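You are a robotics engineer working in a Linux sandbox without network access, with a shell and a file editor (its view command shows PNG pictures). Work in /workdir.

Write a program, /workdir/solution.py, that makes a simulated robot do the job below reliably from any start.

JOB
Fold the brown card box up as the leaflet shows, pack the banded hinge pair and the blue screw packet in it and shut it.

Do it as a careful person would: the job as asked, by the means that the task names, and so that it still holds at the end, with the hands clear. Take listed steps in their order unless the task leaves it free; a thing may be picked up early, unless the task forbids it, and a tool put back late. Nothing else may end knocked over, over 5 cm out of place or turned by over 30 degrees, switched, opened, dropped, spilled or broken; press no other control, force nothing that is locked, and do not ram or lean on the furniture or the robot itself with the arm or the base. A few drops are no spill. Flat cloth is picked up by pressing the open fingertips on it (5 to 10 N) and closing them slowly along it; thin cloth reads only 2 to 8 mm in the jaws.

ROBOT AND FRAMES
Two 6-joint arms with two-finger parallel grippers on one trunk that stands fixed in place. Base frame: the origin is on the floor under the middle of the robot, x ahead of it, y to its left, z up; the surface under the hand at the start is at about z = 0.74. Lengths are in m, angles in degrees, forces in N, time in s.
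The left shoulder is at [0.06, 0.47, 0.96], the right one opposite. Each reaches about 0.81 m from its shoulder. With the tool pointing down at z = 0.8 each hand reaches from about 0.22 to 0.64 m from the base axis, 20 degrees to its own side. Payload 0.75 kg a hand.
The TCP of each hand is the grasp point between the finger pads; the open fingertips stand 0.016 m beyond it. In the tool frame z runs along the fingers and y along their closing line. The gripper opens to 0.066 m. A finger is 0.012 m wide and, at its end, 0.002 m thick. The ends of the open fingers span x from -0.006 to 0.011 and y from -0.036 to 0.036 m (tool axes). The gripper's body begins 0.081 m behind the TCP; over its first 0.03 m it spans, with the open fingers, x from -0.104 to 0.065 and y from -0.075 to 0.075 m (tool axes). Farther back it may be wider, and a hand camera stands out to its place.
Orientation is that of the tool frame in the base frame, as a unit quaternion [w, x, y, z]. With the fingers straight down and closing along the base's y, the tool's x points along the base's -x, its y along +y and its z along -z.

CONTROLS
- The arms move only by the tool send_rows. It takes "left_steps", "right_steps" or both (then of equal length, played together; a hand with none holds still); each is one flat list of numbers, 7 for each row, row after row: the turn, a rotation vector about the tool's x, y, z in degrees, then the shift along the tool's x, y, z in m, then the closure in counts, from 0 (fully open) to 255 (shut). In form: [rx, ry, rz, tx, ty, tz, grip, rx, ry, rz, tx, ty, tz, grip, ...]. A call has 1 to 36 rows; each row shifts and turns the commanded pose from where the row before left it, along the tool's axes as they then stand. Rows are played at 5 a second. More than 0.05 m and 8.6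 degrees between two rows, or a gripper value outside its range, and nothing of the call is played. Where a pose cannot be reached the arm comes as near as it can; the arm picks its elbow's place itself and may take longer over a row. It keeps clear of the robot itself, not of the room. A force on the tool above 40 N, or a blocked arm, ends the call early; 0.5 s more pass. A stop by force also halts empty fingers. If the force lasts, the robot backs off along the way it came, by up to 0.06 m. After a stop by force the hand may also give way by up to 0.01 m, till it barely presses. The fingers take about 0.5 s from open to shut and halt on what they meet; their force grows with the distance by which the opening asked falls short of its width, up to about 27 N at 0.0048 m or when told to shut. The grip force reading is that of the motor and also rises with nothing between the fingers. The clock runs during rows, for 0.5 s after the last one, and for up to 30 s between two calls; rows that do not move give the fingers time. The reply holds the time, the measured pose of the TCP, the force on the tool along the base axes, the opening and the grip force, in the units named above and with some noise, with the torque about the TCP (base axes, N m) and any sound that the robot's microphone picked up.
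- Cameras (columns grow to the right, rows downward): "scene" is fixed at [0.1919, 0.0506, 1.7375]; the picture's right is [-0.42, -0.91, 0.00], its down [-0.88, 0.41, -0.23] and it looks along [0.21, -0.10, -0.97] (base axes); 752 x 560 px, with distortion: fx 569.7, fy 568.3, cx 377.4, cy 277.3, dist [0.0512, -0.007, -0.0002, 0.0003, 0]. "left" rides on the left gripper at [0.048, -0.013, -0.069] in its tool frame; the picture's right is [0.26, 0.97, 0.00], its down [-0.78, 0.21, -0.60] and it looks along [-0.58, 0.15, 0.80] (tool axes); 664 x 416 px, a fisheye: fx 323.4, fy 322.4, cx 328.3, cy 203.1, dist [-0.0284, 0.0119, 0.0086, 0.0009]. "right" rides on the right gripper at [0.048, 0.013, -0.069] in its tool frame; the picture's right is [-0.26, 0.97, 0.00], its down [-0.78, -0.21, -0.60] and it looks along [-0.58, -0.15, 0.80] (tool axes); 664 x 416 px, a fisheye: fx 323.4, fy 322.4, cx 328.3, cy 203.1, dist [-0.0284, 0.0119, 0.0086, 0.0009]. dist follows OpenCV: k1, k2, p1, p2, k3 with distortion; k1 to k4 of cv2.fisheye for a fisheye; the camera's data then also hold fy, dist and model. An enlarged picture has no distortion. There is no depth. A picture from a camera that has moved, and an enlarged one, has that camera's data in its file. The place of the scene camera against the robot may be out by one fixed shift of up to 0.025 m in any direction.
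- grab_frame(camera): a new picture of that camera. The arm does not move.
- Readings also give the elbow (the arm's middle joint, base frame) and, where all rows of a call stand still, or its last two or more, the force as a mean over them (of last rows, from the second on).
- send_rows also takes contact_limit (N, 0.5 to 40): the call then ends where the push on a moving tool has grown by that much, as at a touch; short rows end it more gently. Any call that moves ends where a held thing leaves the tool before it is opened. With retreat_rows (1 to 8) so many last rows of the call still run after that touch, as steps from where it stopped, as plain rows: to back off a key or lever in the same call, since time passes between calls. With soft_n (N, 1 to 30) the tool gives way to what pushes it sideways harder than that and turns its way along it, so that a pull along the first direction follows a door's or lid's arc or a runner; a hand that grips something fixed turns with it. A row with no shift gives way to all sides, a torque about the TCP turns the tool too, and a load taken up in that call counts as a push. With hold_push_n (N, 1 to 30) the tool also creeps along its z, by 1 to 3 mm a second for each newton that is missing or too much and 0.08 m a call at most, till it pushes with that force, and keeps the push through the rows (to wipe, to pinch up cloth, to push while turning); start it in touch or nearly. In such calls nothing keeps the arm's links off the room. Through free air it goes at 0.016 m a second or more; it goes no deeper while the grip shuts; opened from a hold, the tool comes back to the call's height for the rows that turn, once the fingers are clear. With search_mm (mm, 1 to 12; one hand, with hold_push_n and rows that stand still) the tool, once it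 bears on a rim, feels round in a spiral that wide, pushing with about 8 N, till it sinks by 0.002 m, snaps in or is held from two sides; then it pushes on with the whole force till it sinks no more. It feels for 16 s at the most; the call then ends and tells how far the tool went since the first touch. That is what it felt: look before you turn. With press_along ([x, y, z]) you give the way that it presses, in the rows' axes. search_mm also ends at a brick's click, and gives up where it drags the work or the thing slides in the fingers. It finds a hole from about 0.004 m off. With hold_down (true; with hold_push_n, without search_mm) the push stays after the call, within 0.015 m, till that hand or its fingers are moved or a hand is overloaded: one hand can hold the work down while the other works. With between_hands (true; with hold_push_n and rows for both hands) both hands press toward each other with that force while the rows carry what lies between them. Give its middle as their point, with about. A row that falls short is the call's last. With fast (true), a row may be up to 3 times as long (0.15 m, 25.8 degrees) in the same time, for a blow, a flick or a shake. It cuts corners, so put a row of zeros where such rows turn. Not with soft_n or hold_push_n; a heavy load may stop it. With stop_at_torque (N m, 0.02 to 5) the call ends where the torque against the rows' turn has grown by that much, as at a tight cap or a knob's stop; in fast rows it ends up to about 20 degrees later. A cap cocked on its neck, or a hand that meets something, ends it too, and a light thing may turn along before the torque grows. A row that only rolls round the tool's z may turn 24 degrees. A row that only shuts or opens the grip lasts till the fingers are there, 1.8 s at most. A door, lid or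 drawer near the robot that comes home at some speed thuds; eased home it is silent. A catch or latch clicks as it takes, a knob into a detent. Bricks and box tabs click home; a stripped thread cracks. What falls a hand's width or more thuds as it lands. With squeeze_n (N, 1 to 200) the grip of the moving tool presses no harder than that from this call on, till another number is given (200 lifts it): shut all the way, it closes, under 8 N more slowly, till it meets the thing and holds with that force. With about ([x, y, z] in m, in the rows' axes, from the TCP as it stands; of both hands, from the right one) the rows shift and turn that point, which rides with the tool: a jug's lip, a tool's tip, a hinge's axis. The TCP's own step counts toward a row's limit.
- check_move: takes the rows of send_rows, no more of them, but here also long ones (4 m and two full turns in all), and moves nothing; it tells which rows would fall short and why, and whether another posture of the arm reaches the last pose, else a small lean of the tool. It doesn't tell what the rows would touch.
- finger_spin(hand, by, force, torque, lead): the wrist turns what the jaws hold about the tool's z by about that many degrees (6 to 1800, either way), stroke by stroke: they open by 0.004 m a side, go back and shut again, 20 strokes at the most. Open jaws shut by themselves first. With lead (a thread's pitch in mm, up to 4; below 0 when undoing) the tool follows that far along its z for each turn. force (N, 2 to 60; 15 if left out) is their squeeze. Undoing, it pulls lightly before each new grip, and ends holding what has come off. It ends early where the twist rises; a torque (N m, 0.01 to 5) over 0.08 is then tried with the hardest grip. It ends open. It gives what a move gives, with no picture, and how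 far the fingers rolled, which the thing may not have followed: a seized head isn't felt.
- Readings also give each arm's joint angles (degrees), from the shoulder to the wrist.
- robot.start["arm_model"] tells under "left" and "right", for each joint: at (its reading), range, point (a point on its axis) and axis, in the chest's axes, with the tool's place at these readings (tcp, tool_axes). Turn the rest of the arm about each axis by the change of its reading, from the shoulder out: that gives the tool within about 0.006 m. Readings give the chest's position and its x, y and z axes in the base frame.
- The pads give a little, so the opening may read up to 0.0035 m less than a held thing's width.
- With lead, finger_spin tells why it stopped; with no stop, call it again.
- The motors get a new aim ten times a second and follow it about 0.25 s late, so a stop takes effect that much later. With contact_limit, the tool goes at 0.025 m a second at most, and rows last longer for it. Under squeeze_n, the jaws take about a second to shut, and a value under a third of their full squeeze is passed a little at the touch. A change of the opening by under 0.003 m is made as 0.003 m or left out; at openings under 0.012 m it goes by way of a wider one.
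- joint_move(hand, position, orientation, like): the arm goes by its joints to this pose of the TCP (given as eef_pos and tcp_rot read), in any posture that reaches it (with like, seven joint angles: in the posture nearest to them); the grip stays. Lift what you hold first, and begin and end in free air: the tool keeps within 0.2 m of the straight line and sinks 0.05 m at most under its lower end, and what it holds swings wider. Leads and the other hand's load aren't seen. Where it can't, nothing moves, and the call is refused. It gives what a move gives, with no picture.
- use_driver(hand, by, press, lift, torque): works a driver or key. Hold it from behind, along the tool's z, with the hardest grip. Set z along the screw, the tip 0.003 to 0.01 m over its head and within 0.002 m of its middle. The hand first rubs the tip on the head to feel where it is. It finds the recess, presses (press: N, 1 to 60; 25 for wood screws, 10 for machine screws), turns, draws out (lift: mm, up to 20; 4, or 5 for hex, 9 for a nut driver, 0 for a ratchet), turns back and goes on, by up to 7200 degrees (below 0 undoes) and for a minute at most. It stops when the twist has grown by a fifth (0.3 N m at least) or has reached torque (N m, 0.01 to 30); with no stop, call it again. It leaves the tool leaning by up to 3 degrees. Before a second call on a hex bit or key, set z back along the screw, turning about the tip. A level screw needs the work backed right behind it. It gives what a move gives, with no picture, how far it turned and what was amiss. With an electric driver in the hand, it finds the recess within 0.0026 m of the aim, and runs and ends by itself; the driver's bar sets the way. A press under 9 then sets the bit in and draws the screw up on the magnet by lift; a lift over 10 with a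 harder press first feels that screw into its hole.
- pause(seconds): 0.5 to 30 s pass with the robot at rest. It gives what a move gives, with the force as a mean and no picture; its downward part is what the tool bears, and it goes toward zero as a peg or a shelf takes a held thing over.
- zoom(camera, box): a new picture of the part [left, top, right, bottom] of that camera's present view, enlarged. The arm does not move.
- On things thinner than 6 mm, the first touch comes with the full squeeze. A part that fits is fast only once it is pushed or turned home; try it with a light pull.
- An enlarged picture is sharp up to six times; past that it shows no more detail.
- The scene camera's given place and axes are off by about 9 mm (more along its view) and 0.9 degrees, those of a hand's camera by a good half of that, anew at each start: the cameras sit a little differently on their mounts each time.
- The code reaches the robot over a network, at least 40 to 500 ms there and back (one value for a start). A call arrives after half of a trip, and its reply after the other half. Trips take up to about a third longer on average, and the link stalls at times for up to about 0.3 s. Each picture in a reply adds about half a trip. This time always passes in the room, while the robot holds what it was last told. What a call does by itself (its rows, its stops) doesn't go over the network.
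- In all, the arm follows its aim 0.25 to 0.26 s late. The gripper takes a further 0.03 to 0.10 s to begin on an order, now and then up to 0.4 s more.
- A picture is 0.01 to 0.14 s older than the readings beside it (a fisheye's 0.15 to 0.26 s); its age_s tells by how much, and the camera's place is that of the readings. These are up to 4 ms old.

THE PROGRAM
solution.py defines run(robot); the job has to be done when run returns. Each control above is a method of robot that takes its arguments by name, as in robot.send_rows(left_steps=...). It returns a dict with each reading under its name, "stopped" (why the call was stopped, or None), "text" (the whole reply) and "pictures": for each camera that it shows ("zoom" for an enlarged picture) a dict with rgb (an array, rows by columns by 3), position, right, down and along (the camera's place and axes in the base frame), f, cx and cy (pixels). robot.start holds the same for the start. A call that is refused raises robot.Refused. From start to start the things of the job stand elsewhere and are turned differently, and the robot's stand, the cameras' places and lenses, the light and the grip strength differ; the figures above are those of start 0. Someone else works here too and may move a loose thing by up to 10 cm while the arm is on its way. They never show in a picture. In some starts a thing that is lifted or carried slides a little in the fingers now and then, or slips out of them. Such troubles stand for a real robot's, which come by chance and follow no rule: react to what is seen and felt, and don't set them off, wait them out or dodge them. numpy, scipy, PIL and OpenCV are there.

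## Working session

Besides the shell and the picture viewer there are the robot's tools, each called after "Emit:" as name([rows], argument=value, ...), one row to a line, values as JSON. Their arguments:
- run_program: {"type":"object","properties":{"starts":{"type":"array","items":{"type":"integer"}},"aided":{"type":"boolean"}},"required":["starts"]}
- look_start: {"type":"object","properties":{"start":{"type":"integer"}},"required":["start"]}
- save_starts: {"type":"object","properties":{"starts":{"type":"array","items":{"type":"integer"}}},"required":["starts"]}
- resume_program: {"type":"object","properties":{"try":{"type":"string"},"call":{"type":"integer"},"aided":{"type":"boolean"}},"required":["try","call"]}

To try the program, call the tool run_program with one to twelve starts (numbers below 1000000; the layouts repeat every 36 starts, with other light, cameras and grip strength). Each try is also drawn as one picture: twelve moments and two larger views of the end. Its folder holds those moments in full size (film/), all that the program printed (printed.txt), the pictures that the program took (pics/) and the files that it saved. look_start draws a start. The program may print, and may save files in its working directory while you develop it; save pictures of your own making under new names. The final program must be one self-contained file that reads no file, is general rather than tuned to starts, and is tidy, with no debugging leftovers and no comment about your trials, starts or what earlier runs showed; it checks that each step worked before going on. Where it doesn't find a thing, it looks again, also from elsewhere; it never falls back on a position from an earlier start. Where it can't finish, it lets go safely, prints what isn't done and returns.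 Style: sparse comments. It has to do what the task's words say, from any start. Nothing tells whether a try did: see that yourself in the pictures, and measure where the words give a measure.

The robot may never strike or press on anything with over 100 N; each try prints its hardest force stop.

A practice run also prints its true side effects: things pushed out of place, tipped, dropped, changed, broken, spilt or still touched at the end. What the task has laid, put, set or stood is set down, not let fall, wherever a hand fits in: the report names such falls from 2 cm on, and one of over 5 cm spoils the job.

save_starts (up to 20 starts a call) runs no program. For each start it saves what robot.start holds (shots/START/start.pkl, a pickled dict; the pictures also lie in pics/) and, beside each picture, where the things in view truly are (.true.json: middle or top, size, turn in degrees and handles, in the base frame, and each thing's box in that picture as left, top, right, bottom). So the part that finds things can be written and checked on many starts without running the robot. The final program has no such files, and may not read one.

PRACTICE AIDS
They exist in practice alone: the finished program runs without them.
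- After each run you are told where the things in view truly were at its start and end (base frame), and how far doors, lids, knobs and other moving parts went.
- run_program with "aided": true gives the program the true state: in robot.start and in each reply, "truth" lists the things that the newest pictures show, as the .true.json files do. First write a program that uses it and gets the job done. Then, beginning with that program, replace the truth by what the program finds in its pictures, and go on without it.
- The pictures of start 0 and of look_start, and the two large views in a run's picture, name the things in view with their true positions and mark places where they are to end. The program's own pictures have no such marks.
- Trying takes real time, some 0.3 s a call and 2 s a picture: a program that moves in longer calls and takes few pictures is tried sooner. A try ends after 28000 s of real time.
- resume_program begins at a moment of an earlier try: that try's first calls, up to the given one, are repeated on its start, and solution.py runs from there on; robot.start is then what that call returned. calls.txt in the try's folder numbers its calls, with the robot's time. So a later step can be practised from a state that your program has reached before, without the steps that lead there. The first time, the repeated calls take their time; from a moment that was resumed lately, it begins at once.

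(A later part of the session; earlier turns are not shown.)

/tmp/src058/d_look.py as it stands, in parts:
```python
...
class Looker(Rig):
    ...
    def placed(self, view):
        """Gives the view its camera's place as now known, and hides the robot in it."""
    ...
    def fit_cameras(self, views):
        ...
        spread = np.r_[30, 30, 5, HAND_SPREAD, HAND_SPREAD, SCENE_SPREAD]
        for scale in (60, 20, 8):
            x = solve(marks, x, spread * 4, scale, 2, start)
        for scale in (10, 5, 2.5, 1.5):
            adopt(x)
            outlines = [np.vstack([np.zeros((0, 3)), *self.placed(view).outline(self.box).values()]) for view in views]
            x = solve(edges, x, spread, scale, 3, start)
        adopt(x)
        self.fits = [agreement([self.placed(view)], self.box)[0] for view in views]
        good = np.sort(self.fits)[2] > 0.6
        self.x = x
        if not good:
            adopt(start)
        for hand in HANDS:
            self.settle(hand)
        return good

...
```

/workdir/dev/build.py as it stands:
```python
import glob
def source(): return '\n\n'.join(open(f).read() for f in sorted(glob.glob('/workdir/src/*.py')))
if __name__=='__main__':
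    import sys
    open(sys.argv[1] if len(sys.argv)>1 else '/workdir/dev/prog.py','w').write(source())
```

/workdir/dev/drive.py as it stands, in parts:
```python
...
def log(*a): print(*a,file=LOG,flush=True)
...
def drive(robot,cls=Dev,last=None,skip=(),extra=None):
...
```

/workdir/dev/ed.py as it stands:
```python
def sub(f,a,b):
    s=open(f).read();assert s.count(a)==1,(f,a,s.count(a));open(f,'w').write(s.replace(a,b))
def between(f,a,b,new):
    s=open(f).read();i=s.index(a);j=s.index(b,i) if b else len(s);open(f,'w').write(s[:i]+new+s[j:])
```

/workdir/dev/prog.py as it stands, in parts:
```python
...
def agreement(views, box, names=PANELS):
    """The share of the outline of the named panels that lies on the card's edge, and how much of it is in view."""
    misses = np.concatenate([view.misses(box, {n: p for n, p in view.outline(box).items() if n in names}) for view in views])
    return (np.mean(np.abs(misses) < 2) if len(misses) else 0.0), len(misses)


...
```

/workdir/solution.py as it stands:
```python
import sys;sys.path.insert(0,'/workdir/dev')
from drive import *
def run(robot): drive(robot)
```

View /tmp/a.png

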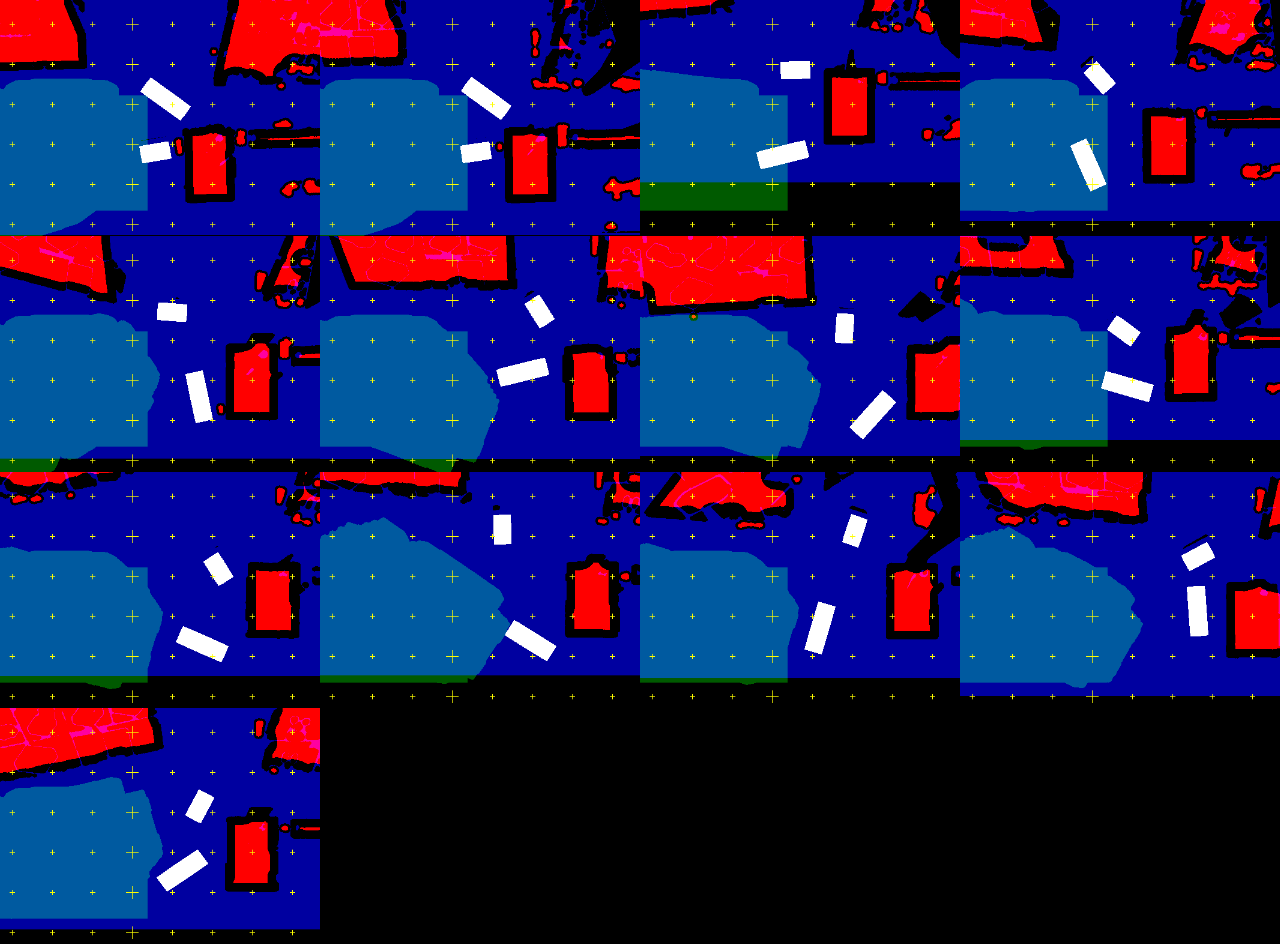

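```bash
cd /workdir; cat dev/drive.py; nproc; free -g | head -2
```

```text
"""Dev only: runs the job with a log of every move, and of the tracker's error against the truth."""
import sys,os,pickle,traceback;sys.path.insert(0,'/workdir/dev')
from aid2 import *
from tape import Count
import prog
LOG=None
def log(*a): print(*a,file=LOG,flush=True)
NAMES={HINGE:'banded hinge pair',PACKET:'blue screw packet'}
class Dev(Job):
    cheat=False;I={};bias=np.zeros(3);said={};seen='';T=None
    def note(s,r):
        super().note(r);s.seen+=r['text']+'\n';s.true(r)
    def true(s,r):
        s.I={**s.I,**{n:t for n,t in truth(r).items() if n in NAMES.values()}};b=true_box(r)
        if b: s.T=b._replace(angles={**(s.T.angles if s.T else {}),**b.angles})
    def play(s,paths,**k):
        try: super().play(paths,**k)
        except Upset as e: s.seen+='UPSET '+str(e)[:60]+'\n';raise
        finally:
            f=sys._getframe(1)
            while f.f_code.co_name in('move','swing','stand','park','come','leave','survey'): f=f.f_back
            s.say(f'{f.f_code.co_name}/{sys._getframe(1).f_code.co_name[:2]}',*paths)
    def say(s,tag,*hs):
        r=s.reading
        odd=[l.replace('the held thing left the tool; the commanded pose is now the measured one','SLIP').replace('stopped in row','row')[:130] for l in s.seen.split('\n') if l.strip() and not l.startswith(('left_','right_','chest','t:','truth','left joints','right joints','stops so','hardest press'))];s.seen=''
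        ch={n:v for n,v in (s.T.angles if s.T else {}).items() if abs(v-s.said.get(n,0))>2};s.said={**s.said,**ch}
        log(s.robot.n,tag,*[f"|{h[0]} e{s.miss(h).round().astype(int).tolist()} F{np.round(r[h+'_wrist_force']).astype(int).tolist()} w{s.gap(h):.0f}/{r[h+'_gripper_force']:.0f}".replace(', ',',') for h in hs],
            *[f'{short(n)}{v:.0f}' for n,v in ch.items()],*([f'@{s.T.x:.0f},{s.T.y:.0f},{s.T.yaw:.1f}'] if s.T else []),*['!'+x for x in odd])
    def view(s,*a,**k):
        v=super().view(*a,**k);s.true(s.robot.last);return v
    def look(s,*names,**k):
        before=s.box;super().look(*names,**k);T=s.T
        if T is None: log('LOOK',np.array(s.box[:3]),*[f'{short(n)}{s.box.angle(n):.0f}' for n in names]);return
        T=Box(*(s.bias+T[:3]),T.angles);e=np.array(s.box[:3])-T[:3];e[2]=wrap(e[2]);d={n:s.box.angle(n)-T.angle(n) for n in PANELS}
        bad=np.abs(e).max()>6 or any(abs(d[n])>8 for n in names)
        log('LOOK',s.robot.n,'t%.0f'%s.reading['t'],e,*[f'{short(n)}{T.angle(n):.0f}{d[n]:+.0f}' for n in PANELS if n in names or abs(d[n])>12],'BAD'*int(bad),'agree %.2f'%agreement(s.views,s.box)[0])
        s.looks.append((s.robot.n,tuple(before),names,tuple(T)));pickle.dump(s.looks,open('looks.pkl','wb'))
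        if s.cheat: s.box=T if bad else s.box.folded({n:T.angle(n) for n in d if abs(d[n])>12})
    def tell(s,tag,it):
        t=s.I.get(NAMES[it.kind]);log(tag,s.robot.n,it.kind.name[:5],np.array(it[1:]),*([np.array(it[1:3])-1000*np.array(t['centre'][:2]),'%.0f'%wrap(it.yaw-t['yaw'],180),'z%.0f tilt%s'%(1000*t['centre'][2],t.get('tilt'))] if t else []))
    def find(s,kind):
        it=super().find(kind);s.tell('FIND',it);return it
    def carry(s,item,posture,goal,down):
        log('CARRY',posture,'to',np.array(goal[1:]),'clear %.0f from %.0f'%(s.clearance(down),s.ease(item,posture)));super().carry(item,posture,goal,down)
    def drag(s,h,goal,W):
        a,b=W[0],W[-1]
        log('DRAG to',np.array(goal[1:]),'tool z',a.R[:,2],'clear %.0f %.0f'%(s.clearance(a,h),s.clearance(b,h)),h);super().drag(h,goal,W)
    def pick(s,item,posture):
        g=super().pick(item,posture);t=s.I.get(NAMES[item.kind])
        if t: log('PICK moved',(g.tip-item.origin)[:2],'off',(g.tip[:2]-s.bias[:2]-1000*np.array(t['centre'][:2]))@rz(item.yaw)[:2,:2],'w%.0f'%s.gap('right'))
        return g
    def map_table(s):
        super().map_table()
        for it in s.items.values(): s.tell('MAP',it)
        cv2.imwrite('map.png',np.uint8(np.dstack([s.bare*200,s.needed_room()*150,(s.room==0)*255]))[::-1,::-1])
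    def attempt(s,*m):
        def wrapped(f):
            try: f()
            except Upset as e: log('ATTEMPT',e);raise
        super().attempt(*[lambda f=f:wrapped(f) for f in m])
STAGES=['get_ready','clear_way','raise_sides','fold_ears','fold_front','crease_lid','raise_lid','pack','shut']
def drive(robot,cls=Dev,last=None,skip=(),extra=None):
    global LOG;LOG=open('log.txt','w');c=Count(robot);j=cls(c);j.looks=[];j.true(c.start);on=c.stage is None
    if not on:
        stage,run=c.stage.split('@');d=pickle.load(open(f'/workdir/runs/{run}/state_{stage}.pkl','rb'));j.__dict__.update(d);j.box=Box(*j.box)
    try:
        for name in STAGES:
            on=on or name==stage
            if not on or name in skip or not hasattr(j,name): continue
            log('##',name,c.n,'t%.0f'%j.reading['t'])
            if j.box: pickle.dump({**{k:v for k,v in j.__dict__.items() if k not in('robot','views','I','reading','looks','heard')},'box':tuple(j.box)},open(f'state_{name}.pkl','wb'))
            getattr(j,name)()
            if name=='get_ready' and j.T: j.bias=wrap(np.array(j.box[:3])-j.T[:3])
            if name=='get_ready': log('CAL',np.round(j.fits,2).tolist(),np.array(j.box[:3])-j.T[:3] if j.T else '','\n',j.x[3:16],'\n',j.x[16:29],'\n',j.x[29:])
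            if name==last: break
        if extra: extra(j)
        print('DONE',name,'t%.0f'%j.reading['t'])
    except Failed as e: print('FAILED',name,e);log('FAILED',name,e)
    except Exception: print(traceback.format_exc()[-900:])
2
               total        used        free      shared  buff/cache   available
Mem:               3           0           2           0           1           3
```

```bash
cd /workdir; cat > /tmp/e.py <<'EOF'
import sys;sys.path.insert(0,'/workdir/dev')
from ed import *
f='/workdir/src/d_look.py'
sub(f,'''        self.fits = [agreement([self.placed(view)], self.box)[0] for view in views]
        good = np.sort(self.fits)[2] > 0.6
        self.x = x
''','''        good = sum(agreement([self.placed(view)], self.box)[0] < 0.6 for view in views) < 3
''')
f='/workdir/dev/drive.py'
sub(f,'''log('CAL',np.round(j.fits,2).tolist(),np.array(j.box[:3])-j.T[:3] if j.T else '','\\n',j.x[3:16],'\\n',j.x[16:29],'\\n',j.x[29:])''','''log('CAL []',np.array(j.box[:3])-j.T[:3] if j.T else '','\\n',*[a.offset for a in j.arms.values()])''')
EOF
python /tmp/e.py; python dev/build.py; cp solution.py dev/stub.txt; python dev/build.py solution.py; python -m pyflakes solution.py 2>&1 | head; python -c "import solution"; wc solution.py
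```

```text
python3.13: No module named pyflakes
 1605  9956 79773 solution.py
```

Emit:
run_program(starts=[119,123,135,139,129,130,131,133,136,137,138,140])

```text
start 119: the program ran to its end; ended at 1649 s after 598 calls; force stops 1, the hardest at 40 N; side effects: none; picture: runs/060_start119/film.png
truly, at the start (base frame, m): brown card box middle [0.434, 0.248, 0.741], turned -7.0 degrees; banded hinge pair middle [0.369, -0.03, 0.749], turned 105.0 degrees; brown card box inside top [0.435, 0.249, 0.743], turned -7.0 degrees; blue screw packet middle [0.584, -0.062, 0.751], turned 91.0 degrees; steel rod middle [0.487, -0.672, 0.809], turned -90.0 degrees; black coil spring middle [0.487, -0.612, 0.791], turned -90.0 degrees; parts board middle [0.489, -0.642, 0.765], turned -90.0 degrees; lugged wing middle [0.555, -0.636, 0.805], turned -90.0 degrees; twin barrel middle [0.424, -0.42, 0.78], turned -90.0 degrees; brown card box back wall middle [0.447, 0.344, 0.741], turned to -0.0 degrees (shut 90.0, open 0.0); brown card box left back ear middle [0.336, 0.358, 0.741], turned to 0.0 degrees (shut 90.0, open 0.0); brown card box left side middle [0.324, 0.262, 0.741], turned to -0.0 degrees (shut 90.0, open 0.0); brown card box lid middle [0.459, 0.434, 0.741], turned to -0.0 degrees (shut 90.0, open 0.0); brown card box right back ear middle [0.557, 0.329, 0.741], turned to 0.0 degrees (shut 90.0, open 0.0); brown card box left lid wing middle [0.359, 0.45, 0.741], turned to 0.0 degrees (shut 90.0, open 0.0); brown card box right side middle [0.545, 0.233, 0.741], turned to -0.0 degrees (shut 90.0, open 0.0)
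truly, at the end (base frame, m): brown card box middle [0.357, 0.023, 0.741], turned 3.0 degrees; banded hinge pair middle [0.365, -0.088, 0.749], turned 179.0 degrees; brown card box inside top [0.357, 0.025, 0.743], turned 3.0 degrees; blue screw packet middle [0.584, -0.062, 0.751], turned 91.0 degrees; brown card box lid flap middle [0.343, 0.286, 0.76], turned to 65.5 degrees (shut 90.0, open 0.0); brass finial middle [0.424, -0.168, 0.769], turned -90.0 degrees; steel rod middle [0.487, -0.168, 0.809], turned -90.0 degrees; brass tension collar middle [0.424, -0.228, 0.755], turned -90.0 degrees; brown card box wall top middle [0.36, -0.045, 0.792], turned to 79.4 degrees (shut 90.0, open 0.0); black coil spring middle [0.487, -0.228, 0.791], turned -90.0 degrees; brown card box left front ear middle [0.303, -0.048, 0.767], turned to 89.9 degrees (shut 90.0, open 0.0); brown card box front wall middle [0.361, -0.048, 0.767], turned to 89.5 degrees (shut 90.0, open 0.0); brown card box left lid wing middle [0.268, 0.21, 0.76], turned to 99.0 degrees (shut 90.0, open 0.0); brown card box inner wall middle [0.36, -0.041, 0.768], turned to 99.6 degrees (shut 90.0, open 0.0); brown card box lid middle [0.347, 0.211, 0.742], turned to -0.1 degrees (shut 90.0, open 0.0); brown card box right lid wing middle [0.426, 0.219, 0.76], turned to 99.6 degrees (shut 90.0, open 0.0)
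truly, parts that move: brown card box back wall turns from 90 (shut) to 0 (open) degrees: -0 at the start, -1 to 0.2 on the way, 0.1 at the end; brown card box left back ear turns from 90 (shut) to 0 (open) degrees: 0 at the start, -45.9 to 147.7 on the way, 87.1 at the end; brown card box left side turns from 90 (shut) to 0 (open) degrees: -0 at the start, -0 to 150.9 on the way, 88.5 at the end; brown card box lid turns from 90 (shut) to 0 (open) degrees: -0 at the start, -0.2 to 0.1 on the way, -0.1 at the end; brown card box right back ear turns from 90 (shut) to 0 (open) degrees: 0 at the start, -47.7 to 155.9 on the way, 92.4 at the end; brown card box left lid wing turns from 90 (shut) to 0 (open) degrees: 0 at the start, 0 to 165.2 on the way, 99 at the end; brown card box right side turns from 90 (shut) to 0 (open) degrees: -0 at the start, -0 to 151.5 on the way, 88.7 at the end; brown card box lid flap turns from 90 (shut) to 0 (open) degrees: 0 at the start, 0 to 120.8 on the way, 65.5 at the end
Stopped: the back wall does not stay up. Not done: raise the back wall, pack the hinge pair and the screw packet, shut the lid.

start 123: the program ran to its end; ended at 1766 s after 659 calls; force stops 0; side effects: none; picture: runs/060_start123/film.png
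truly, at the start (base frame, m): brown card box middle [0.374, 0.244, 0.741], turned -3.0 degrees; banded hinge pair middle [0.344, 0.003, 0.749], turned 23.0 degrees; brown card box inside top [0.374, 0.246, 0.743], turned -3.0 degrees; blue screw packet middle [0.561, -0.028, 0.751], turned 42.0 degrees; steel rod middle [0.387, -0.672, 0.809], turned -90.0 degrees; lugged wing middle [0.455, -0.636, 0.805], turned -90.0 degrees; black coil spring middle [0.387, -0.612, 0.791], turned -90.0 degrees; brown card box back wall middle [0.379, 0.341, 0.741], turned to -0.0 degrees (shut 90.0, open 0.0); brown card box lid middle [0.383, 0.432, 0.741], turned to -0.0 degrees (shut 90.0, open 0.0); brown card box left back ear middle [0.267, 0.346, 0.741], turned to 0.0 degrees (shut 90.0, open 0.0); brown card box left lid wing middle [0.282, 0.44, 0.741], turned to 0.0 degrees (shut 90.0, open 0.0); parts board middle [0.389, -0.642, 0.765], turned -90.0 degrees; brown card box right back ear middle [0.49, 0.335, 0.741], turned to 0.0 degrees (shut 90.0, open 0.0); brown card box right lid wing middle [0.484, 0.431, 0.741], turned to 0.0 degrees (shut 90.0, open 0.0); brown card box left side middle [0.263, 0.25, 0.741], turned to -0.0 degrees (shut 90.0, open 0.0); brown card box lid flap middle [0.387, 0.519, 0.741], turned to 0.0 degrees (shut 90.0, open 0.0)
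truly, at the end (base frame, m): brown card box middle [0.336, 0.09, 0.741], turned 0.0 degrees; brown card box inside top [0.336, 0.092, 0.743], turned 0.0 degrees; steel rod middle [0.387, -0.168, 0.809], turned -90.0 degrees; brass finial middle [0.324, -0.168, 0.769], turned -90.0 degrees; black coil spring middle [0.387, -0.228, 0.791], turned -90.0 degrees; lugged wing middle [0.455, -0.204, 0.805], turned 90.0 degrees; brass tension collar middle [0.324, -0.228, 0.755], turned -90.0 degrees; brown card box wall top middle [0.336, 0.022, 0.792], turned to 78.5 degrees (shut 90.0, open 0.0); parts board middle [0.389, -0.198, 0.765], turned -90.0 degrees; brown card box front wall middle [0.336, 0.018, 0.767], turned to 89.6 degrees (shut 90.0, open 0.0); brown card box inner wall middle [0.336, 0.025, 0.768], turned to 100.5 degrees (shut 90.0, open 0.0); brown card box left front ear middle [0.278, 0.022, 0.767], turned to 89.6 degrees (shut 90.0, open 0.0); brown card box lid flap middle [0.336, 0.03, 0.765], turned to 84.7 degrees (shut 90.0, open 0.0); brown card box lid middle [0.336, 0.097, 0.788], turned to 95.0 degrees (shut 90.0, open 0.0); brown card box left lid wing middle [0.256, 0.095, 0.769], turned to 97.7 degrees (shut 90.0, open 0.0); brown card box left side middle [0.249, 0.09, 0.767], turned to 89.7 degrees (shut 90.0, open 0.0)
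truly, parts that move: brown card box back wall turns from 90 (shut) to 0 (open) degrees: -0 at the start, -1.5 to 90.6 on the way, 87.7 at the end; brown card box lid turns from 90 (shut) to 0 (open) degrees: -0 at the start, -0.6 to 95.1 on the way, 95 at the end; brown card box left back ear turns from 90 (shut) to 0 (open) degrees: 0 at the start, -41 to 148.4 on the way, 89.4 at the end; brown card box left lid wing turns from 90 (shut) to 0 (open) degrees: 0 at the start, 0 to 164.4 on the way, 97.7 at the end; brown card box right back ear turns from 90 (shut) to 0 (open) degrees: 0 at the start, -52.9 to 157 on the way, 89.4 at the end; brown card box right lid wing turns from 90 (shut) to 0 (open) degrees: 0 at the start, 0 to 167.8 on the way, 99.8 at the end; brown card box left side turns from 90 (shut) to 0 (open) degrees: -0 at the start, -0 to 149.3 on the way, 89.7 at the end; brown card box lid flap turns from 90 (shut) to 0 (open) degrees: 0 at the start, 0 to 122.8 on the way, 84.7 at the end
The box is folded, packed and shut.

start 135: the program ran to its end; ended at 1934 s after 748 calls; force stops 0; side effects: none; picture: runs/060_start135/film.png
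truly, at the start (base frame, m): brown card box middle [0.422, 0.286, 0.741], turned -9.0 degrees; banded hinge pair middle [0.354, -0.014, 0.749], turned 120.0 degrees; brown card box inside top [0.423, 0.287, 0.743], turned -9.0 degrees; blue screw packet middle [0.511, -0.075, 0.751], turned 29.0 degrees; brown card box back wall middle [0.437, 0.381, 0.741], turned to -0.0 degrees (shut 90.0, open 0.0); brown card box right back ear middle [0.547, 0.364, 0.741], turned to 0.0 degrees (shut 90.0, open 0.0); brown card box lid middle [0.451, 0.472, 0.741], turned to -0.0 degrees (shut 90.0, open 0.0); brown card box left back ear middle [0.327, 0.398, 0.741], turned to 0.0 degrees (shut 90.0, open 0.0); brown card box right side middle [0.533, 0.269, 0.741], turned to -0.0 degrees (shut 90.0, open 0.0); leaflet middle [0.683, 0.314, 0.873], turned -94.0 degrees; brown card box left side middle [0.312, 0.303, 0.741], turned to -0.0 degrees (shut 90.0, open 0.0); brown card box right lid wing middle [0.551, 0.46, 0.741], turned to 0.0 degrees (shut 90.0, open 0.0); brown card box left lid wing middle [0.351, 0.49, 0.741], turned to 0.0 degrees (shut 90.0, open 0.0); steel rod middle [0.387, -0.168, 0.809], turned -90.0 degrees; brown card box front wall middle [0.408, 0.19, 0.741], turned to -0.0 degrees (shut 90.0, open 0.0); brown card box lid flap middle [0.464, 0.558, 0.741], turned to -0.0 degrees (shut 90.0, open 0.0)
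truly, at the end (base frame, m): brown card box middle [0.33, 0.093, 0.741], turned 0.0 degrees; steel rod middle [0.387, -0.168, 0.809], turned -90.0 degrees; brass finial middle [0.324, -0.168, 0.769], turned -90.0 degrees; black coil spring middle [0.387, -0.228, 0.791], turned -90.0 degrees; brass tension collar middle [0.324, -0.228, 0.755], turned -90.0 degrees; lugged wing middle [0.455, -0.204, 0.805], turned 90.0 degrees; parts board middle [0.389, -0.198, 0.765], turned -90.0 degrees; brown card box wall top middle [0.33, 0.025, 0.792], turned to 81.2 degrees (shut 90.0, open 0.0); brown card box front wall middle [0.33, 0.021, 0.767], turned to 89.5 degrees (shut 90.0, open 0.0); brown card box inner wall middle [0.33, 0.028, 0.768], turned to 97.9 degrees (shut 90.0, open 0.0); brown card box lid flap middle [0.33, 0.033, 0.767], turned to 85.9 degrees (shut 90.0, open 0.0); brown card box lid middle [0.33, 0.1, 0.79], turned to 93.9 degrees (shut 90.0, open 0.0); brown card box left lid wing middle [0.25, 0.097, 0.771], turned to 97.5 degrees (shut 90.0, open 0.0); brown card box left side middle [0.243, 0.093, 0.767], turned to 90.5 degrees (shut 90.0, open 0.0); brown card box right lid wing middle [0.41, 0.098, 0.771], turned to 94.9 degrees (shut 90.0, open 0.0); brown card box right side middle [0.416, 0.094, 0.767], turned to 90.0 degrees (shut 90.0, open 0.0)
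truly, parts that move: brown card box back wall turns from 90 (shut) to 0 (open) degrees: -0 at the start, -1 to 90.5 on the way, 87.6 at the end; brown card box right back ear turns from 90 (shut) to 0 (open) degrees: 0 at the start, -36.9 to 156.4 on the way, 89.5 at the end; brown card box lid turns from 90 (shut) to 0 (open) degrees: -0 at the start, -0.5 to 93.9 on the way, 93.9 at the end; brown card box left back ear turns from 90 (shut) to 0 (open) degrees: 0 at the start, -47.9 to 151 on the way, 89.5 at the end; brown card box right side turns from 90 (shut) to 0 (open) degrees: -0 at the start, -0 to 150.3 on the way, 90 at the end; brown card box left side turns from 90 (shut) to 0 (open) degrees: -0 at the start, -0 to 151.5 on the way, 90.5 at the end; brown card box right lid wing turns from 90 (shut) to 0 (open) degrees: 0 at the start, 0 to 159.4 on the way, 94.9 at the end; brown card box left lid wing turns from 90 (shut) to 0 (open) degrees: 0 at the start, 0 to 163.9 on the way, 97.5 at the end
The box is folded, packed and shut.

start 139: the program ran to its end; ended at 2180 s after 756 calls; force stops 0; side effects: none; picture: runs/060_start139/film.png
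truly, at the start (base frame, m): brown card box middle [0.303, 0.281, 0.741], turned 17.0 degrees; banded hinge pair middle [0.512, -0.091, 0.749], turned -127.0 degrees; brown card box inside top [0.303, 0.282, 0.743], turned 17.0 degrees; blue screw packet middle [0.379, -0.063, 0.751], turned -82.0 degrees; lugged wing middle [0.405, -0.636, 0.805], turned -90.0 degrees; steel rod middle [0.337, -0.672, 0.809], turned -90.0 degrees; black coil spring middle [0.337, -0.612, 0.791], turned -90.0 degrees; parts board middle [0.339, -0.642, 0.765], turned -90.0 degrees; twin barrel middle [0.274, -0.42, 0.78], turned -90.0 degrees; brown card box right side middle [0.41, 0.313, 0.741], turned to -0.0 degrees (shut 90.0, open 0.0); brown card box right back ear middle [0.382, 0.405, 0.741], turned to 0.0 degrees (shut 90.0, open 0.0); brown card box back wall middle [0.276, 0.373, 0.741], turned to -0.0 degrees (shut 90.0, open 0.0); brown card box right front ear middle [0.438, 0.219, 0.741], turned to -0.0 degrees (shut 90.0, open 0.0); leaflet middle [0.633, -0.42, 0.873], turned -90.0 degrees; brown card box front wall middle [0.331, 0.188, 0.741], turned to -0.0 degrees (shut 90.0, open 0.0); brown card box wall top middle [0.34, 0.161, 0.741], turned to -0.0 degrees (shut 90.0, open 0.0)
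truly, at the end (base frame, m): steel rod middle [0.337, -0.168, 0.809], turned -90.0 degrees; black coil spring middle [0.337, -0.228, 0.791], turned -90.0 degrees; lugged wing middle [0.405, -0.204, 0.805], turned 90.0 degrees; brass finial middle [0.274, -0.168, 0.769], turned -90.0 degrees; brass tension collar middle [0.274, -0.228, 0.755], turned -90.0 degrees; parts board middle [0.339, -0.198, 0.765], turned -90.0 degrees; brown card box wall top middle [0.328, 0.022, 0.792], turned to 81.6 degrees (shut 90.0, open 0.0); brown card box front wall middle [0.328, 0.018, 0.767], turned to 89.5 degrees (shut 90.0, open 0.0); brown card box inner wall middle [0.328, 0.026, 0.768], turned to 97.5 degrees (shut 90.0, open 0.0); brown card box lid middle [0.329, 0.097, 0.789], turned to 94.5 degrees (shut 90.0, open 0.0); brown card box left lid wing middle [0.25, 0.096, 0.77], turned to 97.8 degrees (shut 90.0, open 0.0); brown card box left side middle [0.243, 0.092, 0.767], turned to 89.6 degrees (shut 90.0, open 0.0); brown card box right side middle [0.416, 0.089, 0.767], turned to 89.6 degrees (shut 90.0, open 0.0); twin barrel middle [0.274, -0.42, 0.78], turned -90.0 degrees; brown card box back wall middle [0.331, 0.163, 0.767], turned to 87.6 degrees (shut 90.0, open 0.0); brown card box left back ear middle [0.272, 0.16, 0.767], turned to 89.4 degrees (shut 90.0, open 0.0)
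truly, parts that move: brown card box right side turns from 90 (shut) to 0 (open) degrees: -0 at the start, -0 to 149.1 on the way, 89.6 at the end; brown card box right back ear turns from 90 (shut) to 0 (open) degrees: 0 at the start, -32.1 to 156.4 on the way, 89.5 at the end; brown card box back wall turns from 90 (shut) to 0 (open) degrees: -0 at the start, -1 to 90.6 on the way, 87.6 at the end; brown card box right front ear turns from 90 (shut) to 0 (open) degrees: -0 at the start, -31.6 to 156.4 on the way, 89.6 at the end; brown card box front wall turns from 90 (shut) to 0 (open) degrees: -0 at the start, -0.3 to 90.6 on the way, 89.5 at the end; brown card box wall top turns from 90 (shut) to 0 (open) degrees: -0 at the start, -0.1 to 97.6 on the way, 81.6 at the end; brown card box lid turns from 90 (shut) to 0 (open) degrees: -0 at the start, -0.5 to 94.5 on the way, 94.5 at the end; brown card box right lid wing turns from 90 (shut) to 0 (open) degrees: 0 at the start, 0 to 161.1 on the way, 96.5 at the end
The box is folded, packed and shut.

start 129: the program ran to its end; ended at 1778 s after 679 calls; force stops 0; side effects: none; picture: runs/060_start129/film.png
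truly, at the start (base frame, m): brown card box middle [0.385, 0.063, 0.741], turned 21.0 degrees; banded hinge pair middle [0.395, -0.208, 0.749], turned 56.0 degrees; brown card box inside top [0.384, 0.064, 0.743], turned 21.0 degrees; blue screw packet middle [0.574, -0.1, 0.751], turned 62.0 degrees; steel rod middle [0.387, -0.368, 0.809], turned -90.0 degrees; lugged wing middle [0.455, -0.404, 0.805], turned 90.0 degrees; brown card box back wall middle [0.351, 0.153, 0.741], turned to -0.0 degrees (shut 90.0, open 0.0); brown card box left side middle [0.28, 0.024, 0.741], turned to -0.0 degrees (shut 90.0, open 0.0); black coil spring middle [0.387, -0.428, 0.791], turned -90.0 degrees; brown card box left back ear middle [0.247, 0.114, 0.741], turned to 0.0 degrees (shut 90.0, open 0.0); brown card box front wall middle [0.419, -0.028, 0.741], turned to -0.0 degrees (shut 90.0, open 0.0); brass finial middle [0.324, -0.368, 0.769], turned -90.0 degrees; parts board middle [0.389, -0.398, 0.765], turned -90.0 degrees; brown card box right side middle [0.489, 0.102, 0.741], turned to -0.0 degrees (shut 90.0, open 0.0); brown card box left front ear middle [0.315, -0.068, 0.741], turned to -0.0 degrees (shut 90.0, open 0.0); brown card box wall top middle [0.429, -0.054, 0.741], turned to -0.0 degrees (shut 90.0, open 0.0)
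truly, at the end (base frame, m): brown card box middle [0.333, 0.09, 0.741], turned 0.0 degrees; brown card box inside top [0.333, 0.091, 0.743], turned 0.0 degrees; brown card box wall top middle [0.332, 0.021, 0.792], turned to 82.5 degrees (shut 90.0, open 0.0); brown card box front wall middle [0.332, 0.018, 0.767], turned to 89.5 degrees (shut 90.0, open 0.0); brown card box left front ear middle [0.275, 0.022, 0.767], turned to 89.6 degrees (shut 90.0, open 0.0); brown card box inner wall middle [0.332, 0.025, 0.768], turned to 96.6 degrees (shut 90.0, open 0.0); brown card box lid flap middle [0.332, 0.029, 0.766], turned to 85.2 degrees (shut 90.0, open 0.0); steel rod middle [0.387, -0.368, 0.809], turned -90.0 degrees; brass finial middle [0.324, -0.368, 0.769], turned -90.0 degrees; brown card box lid middle [0.333, 0.097, 0.789], turned to 94.6 degrees (shut 90.0, open 0.0); brown card box left side middle [0.246, 0.09, 0.767], turned to 89.6 degrees (shut 90.0, open 0.0); brown card box left lid wing middle [0.253, 0.095, 0.77], turned to 97.1 degrees (shut 90.0, open 0.0); lugged wing middle [0.455, -0.404, 0.805], turned 90.0 degrees; brown card box right lid wing middle [0.412, 0.094, 0.77], turned to 98.9 degrees (shut 90.0, open 0.0); brown card box right side middle [0.419, 0.089, 0.767], turned to 89.6 degrees (shut 90.0, open 0.0); black coil spring middle [0.387, -0.428, 0.791], turned -90.0 degrees
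truly, parts that move: brown card box back wall turns from 90 (shut) to 0 (open) degrees: -0 at the start, -1.6 to 90.6 on the way, 87.7 at the end; brown card box left side turns from 90 (shut) to 0 (open) degrees: -0 at the start, -0 to 145.3 on the way, 89.6 at the end; brown card box left back ear turns from 90 (shut) to 0 (open) degrees: 0 at the start, -25.6 to 150.3 on the way, 89.5 at the end; brown card box front wall turns from 90 (shut) to 0 (open) degrees: -0 at the start, -0.3 to 90.8 on the way, 89.5 at the end; brown card box right side turns from 90 (shut) to 0 (open) degrees: -0 at the start, -0 to 147.3 on the way, 89.6 at the end; brown card box left front ear turns from 90 (shut) to 0 (open) degrees: -0 at the start, -25.7 to 152.2 on the way, 89.6 at the end; brown card box wall top turns from 90 (shut) to 0 (open) degrees: -0 at the start, -0 to 97.3 on the way, 82.5 at the end; brown card box lid flap turns from 90 (shut) to 0 (open) degrees: 0 at the start, 0 to 116.4 on the way, 85.2 at the end
The box is folded, packed and shut.

start 130: the program ran to its end; ended at 1792 s after 671 calls; force stops 0; side effects: none; picture: runs/060_start130/film.png
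truly, at the start (base frame, m): brown card box middle [0.367, 0.087, 0.741], turned -29.0 degrees; banded hinge pair middle [0.302, -0.236, 0.749], turned 130.0 degrees; brown card box inside top [0.368, 0.089, 0.743], turned -29.0 degrees; blue screw packet middle [0.636, -0.22, 0.751], turned 28.0 degrees; black coil spring middle [0.387, -0.812, 0.791], turned -90.0 degrees; twin barrel middle [0.324, -0.62, 0.78], turned -90.0 degrees; lugged wing middle [0.455, -0.836, 0.805], turned -90.0 degrees; brown card box left side middle [0.269, 0.142, 0.741], turned to -0.0 degrees (shut 90.0, open 0.0); brown card box front wall middle [0.319, 0.003, 0.741], turned to -0.0 degrees (shut 90.0, open 0.0); parts board middle [0.389, -0.842, 0.765], turned -90.0 degrees; brown card box back wall middle [0.414, 0.172, 0.741], turned to -0.0 degrees (shut 90.0, open 0.0); brown card box left front ear middle [0.222, 0.057, 0.741], turned to -0.0 degrees (shut 90.0, open 0.0); brown card box wall top middle [0.306, -0.022, 0.741], turned to -0.0 degrees (shut 90.0, open 0.0); brown card box left back ear middle [0.316, 0.226, 0.741], turned to 0.0 degrees (shut 90.0, open 0.0); brown card box right side middle [0.464, 0.033, 0.741], turned to 0.0 degrees (shut 90.0, open 0.0); brown card box inner wall middle [0.292, -0.046, 0.741], turned to -0.0 degrees (shut 90.0, open 0.0)
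truly, at the end (base frame, m): brown card box middle [0.336, 0.094, 0.741], turned 0.0 degrees; brown card box inside top [0.336, 0.096, 0.743], turned 0.0 degrees; brown card box wall top middle [0.336, 0.025, 0.792], turned to 79.1 degrees (shut 90.0, open 0.0); brown card box left front ear middle [0.279, 0.025, 0.767], turned to 89.6 degrees (shut 90.0, open 0.0); brown card box front wall middle [0.336, 0.022, 0.767], turned to 89.5 degrees (shut 90.0, open 0.0); brown card box inner wall middle [0.336, 0.029, 0.768], turned to 99.9 degrees (shut 90.0, open 0.0); brown card box lid flap middle [0.336, 0.034, 0.766], turned to 85.3 degrees (shut 90.0, open 0.0); steel rod middle [0.387, -0.368, 0.809], turned -90.0 degrees; brown card box lid middle [0.336, 0.101, 0.789], turned to 94.4 degrees (shut 90.0, open 0.0); brass finial middle [0.324, -0.368, 0.769], turned -90.0 degrees; brown card box left side middle [0.249, 0.093, 0.767], turned to 89.6 degrees (shut 90.0, open 0.0); brown card box left lid wing middle [0.256, 0.098, 0.77], turned to 96.3 degrees (shut 90.0, open 0.0); brown card box right lid wing middle [0.415, 0.099, 0.77], turned to 98.6 degrees (shut 90.0, open 0.0); brown card box right side middle [0.423, 0.094, 0.767], turned to 89.6 degrees (shut 90.0, open 0.0); lugged wing middle [0.455, -0.404, 0.805], turned 90.0 degrees; black coil spring middle [0.387, -0.428, 0.791], turned -90.0 degrees
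truly, parts that move: brown card box left side turns from 90 (shut) to 0 (open) degrees: -0 at the start, -0 to 149.5 on the way, 89.6 at the end; brown card box front wall turns from 90 (shut) to 0 (open) degrees: -0 at the start, -0.4 to 90.6 on the way, 89.5 at the end; brown card box back wall turns from 90 (shut) to 0 (open) degrees: -0 at the start, -2 to 90.6 on the way, 87.6 at the end; brown card box left front ear turns from 90 (shut) to 0 (open) degrees: -0 at the start, -42.1 to 146.1 on the way, 89.6 at the end; brown card box wall top turns from 90 (shut) to 0 (open) degrees: -0 at the start, -0 to 81.3 on the way, 79.1 at the end; brown card box left back ear turns from 90 (shut) to 0 (open) degrees: 0 at the start, -42.1 to 150 on the way, 89.6 at the end; brown card box right side turns from 90 (shut) to 0 (open) degrees: 0 at the start, 0 to 150.2 on the way, 89.6 at the end; brown card box inner wall turns from 90 (shut) to 0 (open) degrees: -0 at the start, -0 to 125.7 on the way, 99.9 at the end
The box is folded, packed and shut.

start 131: the program ran to its end; ended at 1726 s after 663 calls; force stops 0; side effects: none; picture: runs/060_start131/film.png
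truly, at the start (base frame, m): brown card box middle [0.41, 0.141, 0.741], turned 32.0 degrees; banded hinge pair middle [0.35, -0.189, 0.749], turned -33.0 degrees; brown card box inside top [0.409, 0.143, 0.743], turned 32.0 degrees; blue screw packet middle [0.552, -0.152, 0.751], turned 17.0 degrees; black coil spring middle [0.337, -0.762, 0.791], turned -90.0 degrees; steel rod middle [0.337, -0.822, 0.809], turned -90.0 degrees; lugged wing middle [0.405, -0.786, 0.805], turned -90.0 degrees; brown card box left back ear middle [0.265, 0.164, 0.741], turned to 0.0 degrees (shut 90.0, open 0.0); twin barrel middle [0.274, -0.57, 0.78], turned -90.0 degrees; brown card box back wall middle [0.359, 0.223, 0.741], turned to -0.0 degrees (shut 90.0, open 0.0); parts board middle [0.339, -0.792, 0.765], turned -90.0 degrees; brown card box left side middle [0.316, 0.082, 0.741], turned to -0.0 degrees (shut 90.0, open 0.0); brown card box left lid wing middle [0.223, 0.25, 0.741], turned to 0.0 degrees (shut 90.0, open 0.0); brown card box lid middle [0.31, 0.301, 0.741], turned to -0.0 degrees (shut 90.0, open 0.0); brown card box left front ear middle [0.367, 0.0, 0.741], turned to -0.0 degrees (shut 90.0, open 0.0); brown card box front wall middle [0.462, 0.059, 0.741], turned to -0.0 degrees (shut 90.0, open 0.0)
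truly, at the end (base frame, m): brown card box middle [0.336, 0.091, 0.741], turned 0.0 degrees; brown card box inside top [0.336, 0.093, 0.743], turned 0.0 degrees; steel rod middle [0.337, -0.318, 0.809], turned -90.0 degrees; brown card box wall top middle [0.336, 0.023, 0.792], turned to 79.0 degrees (shut 90.0, open 0.0); brown card box left front ear middle [0.279, 0.023, 0.767], turned to 89.6 degrees (shut 90.0, open 0.0); brown card box front wall middle [0.336, 0.019, 0.767], turned to 89.5 degrees (shut 90.0, open 0.0); brass finial middle [0.274, -0.318, 0.769], turned -90.0 degrees; brown card box inner wall middle [0.336, 0.027, 0.768], turned to 100.0 degrees (shut 90.0, open 0.0); brown card box lid flap middle [0.336, 0.031, 0.766], turned to 85.4 degrees (shut 90.0, open 0.0); lugged wing middle [0.405, -0.354, 0.805], turned 90.0 degrees; parts board middle [0.339, -0.348, 0.765], turned -90.0 degrees; brown card box lid middle [0.336, 0.098, 0.789], turned to 94.4 degrees (shut 90.0, open 0.0); brown card box left side middle [0.249, 0.091, 0.767], turned to 89.6 degrees (shut 90.0, open 0.0); brown card box left lid wing middle [0.257, 0.096, 0.77], turned to 98.2 degrees (shut 90.0, open 0.0); brass tension collar middle [0.274, -0.378, 0.755], turned -90.0 degrees; brown card box right lid wing middle [0.416, 0.096, 0.77], turned to 98.0 degrees (shut 90.0, open 0.0)
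truly, parts that move: brown card box left back ear turns from 90 (shut) to 0 (open) degrees: 0 at the start, -27.1 to 151.9 on the way, 89.6 at the end; brown card box back wall turns from 90 (shut) to 0 (open) degrees: -0 at the start, -1.2 to 90.6 on the way, 87.6 at the end; brown card box left side turns from 90 (shut) to 0 (open) degrees: -0 at the start, -0 to 145.9 on the way, 89.6 at the end; brown card box left lid wing turns from 90 (shut) to 0 (open) degrees: 0 at the start, 0 to 164.5 on the way, 98.2 at the end; brown card box lid turns from 90 (shut) to 0 (open) degrees: -0 at the start, -0.5 to 94.4 on the way, 94.4 at the end; brown card box left front ear turns from 90 (shut) to 0 (open) degrees: -0 at the start, -27.2 to 149.6 on the way, 89.6 at the end; brown card box front wall turns from 90 (shut) to 0 (open) degrees: -0 at the start, -0.5 to 90.6 on the way, 89.5 at the end; brown card box lid flap turns from 90 (shut) to 0 (open) degrees: 0 at the start, 0 to 124 on the way, 85.4 at the end
The box is folded, packed and shut.

start 133: the program ran to its end; ended at 1874 s after 649 calls; force stops 0; side effects: none; picture: runs/060_start133/film.png
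truly, at the start (base frame, m): brown card box middle [0.354, 0.162, 0.741], turned 1.0 degrees; banded hinge pair middle [0.326, -0.118, 0.749], turned -51.0 degrees; brown card box inside top [0.354, 0.164, 0.743], turned 1.0 degrees; blue screw packet middle [0.49, -0.056, 0.751], turned 145.0 degrees; brown card box right back ear middle [0.463, 0.261, 0.741], turned to 0.0 degrees (shut 90.0, open 0.0); brown card box back wall middle [0.352, 0.259, 0.741], turned to -0.0 degrees (shut 90.0, open 0.0); brown card box right lid wing middle [0.45, 0.356, 0.741], turned to 0.0 degrees (shut 90.0, open 0.0); brown card box lid middle [0.35, 0.35, 0.741], turned to -0.0 degrees (shut 90.0, open 0.0); steel rod middle [0.337, -0.268, 0.809], turned -90.0 degrees; brown card box right side middle [0.466, 0.165, 0.741], turned to -0.0 degrees (shut 90.0, open 0.0); brown card box lid flap middle [0.348, 0.437, 0.741], turned to 0.0 degrees (shut 90.0, open 0.0); brown card box left lid wing middle [0.249, 0.351, 0.741], turned to 0.0 degrees (shut 90.0, open 0.0); brown card box left back ear middle [0.24, 0.256, 0.741], turned to 0.0 degrees (shut 90.0, open 0.0); lugged wing middle [0.405, -0.304, 0.805], turned 90.0 degrees; brown card box inner wall middle [0.358, 0.009, 0.741], turned to -0.0 degrees (shut 90.0, open 0.0); brass finial middle [0.274, -0.268, 0.769], turned -90.0 degrees
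truly, at the end (base frame, m): brown card box middle [0.342, 0.091, 0.741], turned 0.0 degrees; steel rod middle [0.337, -0.268, 0.809], turned -90.0 degrees; brass finial middle [0.274, -0.268, 0.769], turned -90.0 degrees; brown card box wall top middle [0.342, 0.023, 0.792], turned to 78.1 degrees (shut 90.0, open 0.0); lugged wing middle [0.405, -0.304, 0.805], turned 90.0 degrees; black coil spring middle [0.337, -0.328, 0.791], turned -90.0 degrees; brown card box front wall middle [0.342, 0.019, 0.767], turned to 89.6 degrees (shut 90.0, open 0.0); brown card box left front ear middle [0.285, 0.023, 0.767], turned to 89.6 degrees (shut 90.0, open 0.0); brown card box inner wall middle [0.342, 0.026, 0.768], turned to 100.9 degrees (shut 90.0, open 0.0); brown card box lid flap middle [0.342, 0.031, 0.766], turned to 85.4 degrees (shut 90.0, open 0.0); parts board middle [0.339, -0.298, 0.765], turned -90.0 degrees; brass tension collar middle [0.274, -0.328, 0.755], turned -90.0 degrees; brown card box lid middle [0.342, 0.098, 0.789], turned to 94.4 degrees (shut 90.0, open 0.0); brown card box left lid wing middle [0.263, 0.096, 0.77], turned to 97.6 degrees (shut 90.0, open 0.0); brown card box left side middle [0.256, 0.091, 0.767], turned to 89.6 degrees (shut 90.0, open 0.0); brown card box right lid wing middle [0.421, 0.096, 0.77], turned to 98.7 degrees (shut 90.0, open 0.0)
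truly, parts that move: brown card box right back ear turns from 90 (shut) to 0 (open) degrees: 0 at the start, -51.6 to 157.2 on the way, 89.6 at the end; brown card box back wall turns from 90 (shut) to 0 (open) degrees: -0 at the start, -1.9 to 90.6 on the way, 87.6 at the end; brown card box right lid wing turns from 90 (shut) to 0 (open) degrees: 0 at the start, 0 to 164.9 on the way, 98.7 at the end; brown card box lid turns from 90 (shut) to 0 (open) degrees: -0 at the start, -1.1 to 94.4 on the way, 94.4 at the end; brown card box right side turns from 90 (shut) to 0 (open) degrees: -0 at the start, -0 to 152.6 on the way, 88.7 at the end; brown card box lid flap turns from 90 (shut) to 0 (open) degrees: 0 at the start, 0 to 123.8 on the way, 85.4 at the end; brown card box left lid wing turns from 90 (shut) to 0 (open) degrees: 0 at the start, 0 to 163 on the way, 97.6 at the end; brown card box left back ear turns from 90 (shut) to 0 (open) degrees: 0 at the start, -54 to 151.2 on the way, 89.4 at the end
The box is folded, packed and shut.

start 136: the program ran to its end; ended at 1617 s after 620 calls; force stops 0; side effects: none; picture: runs/060_start136/film.png
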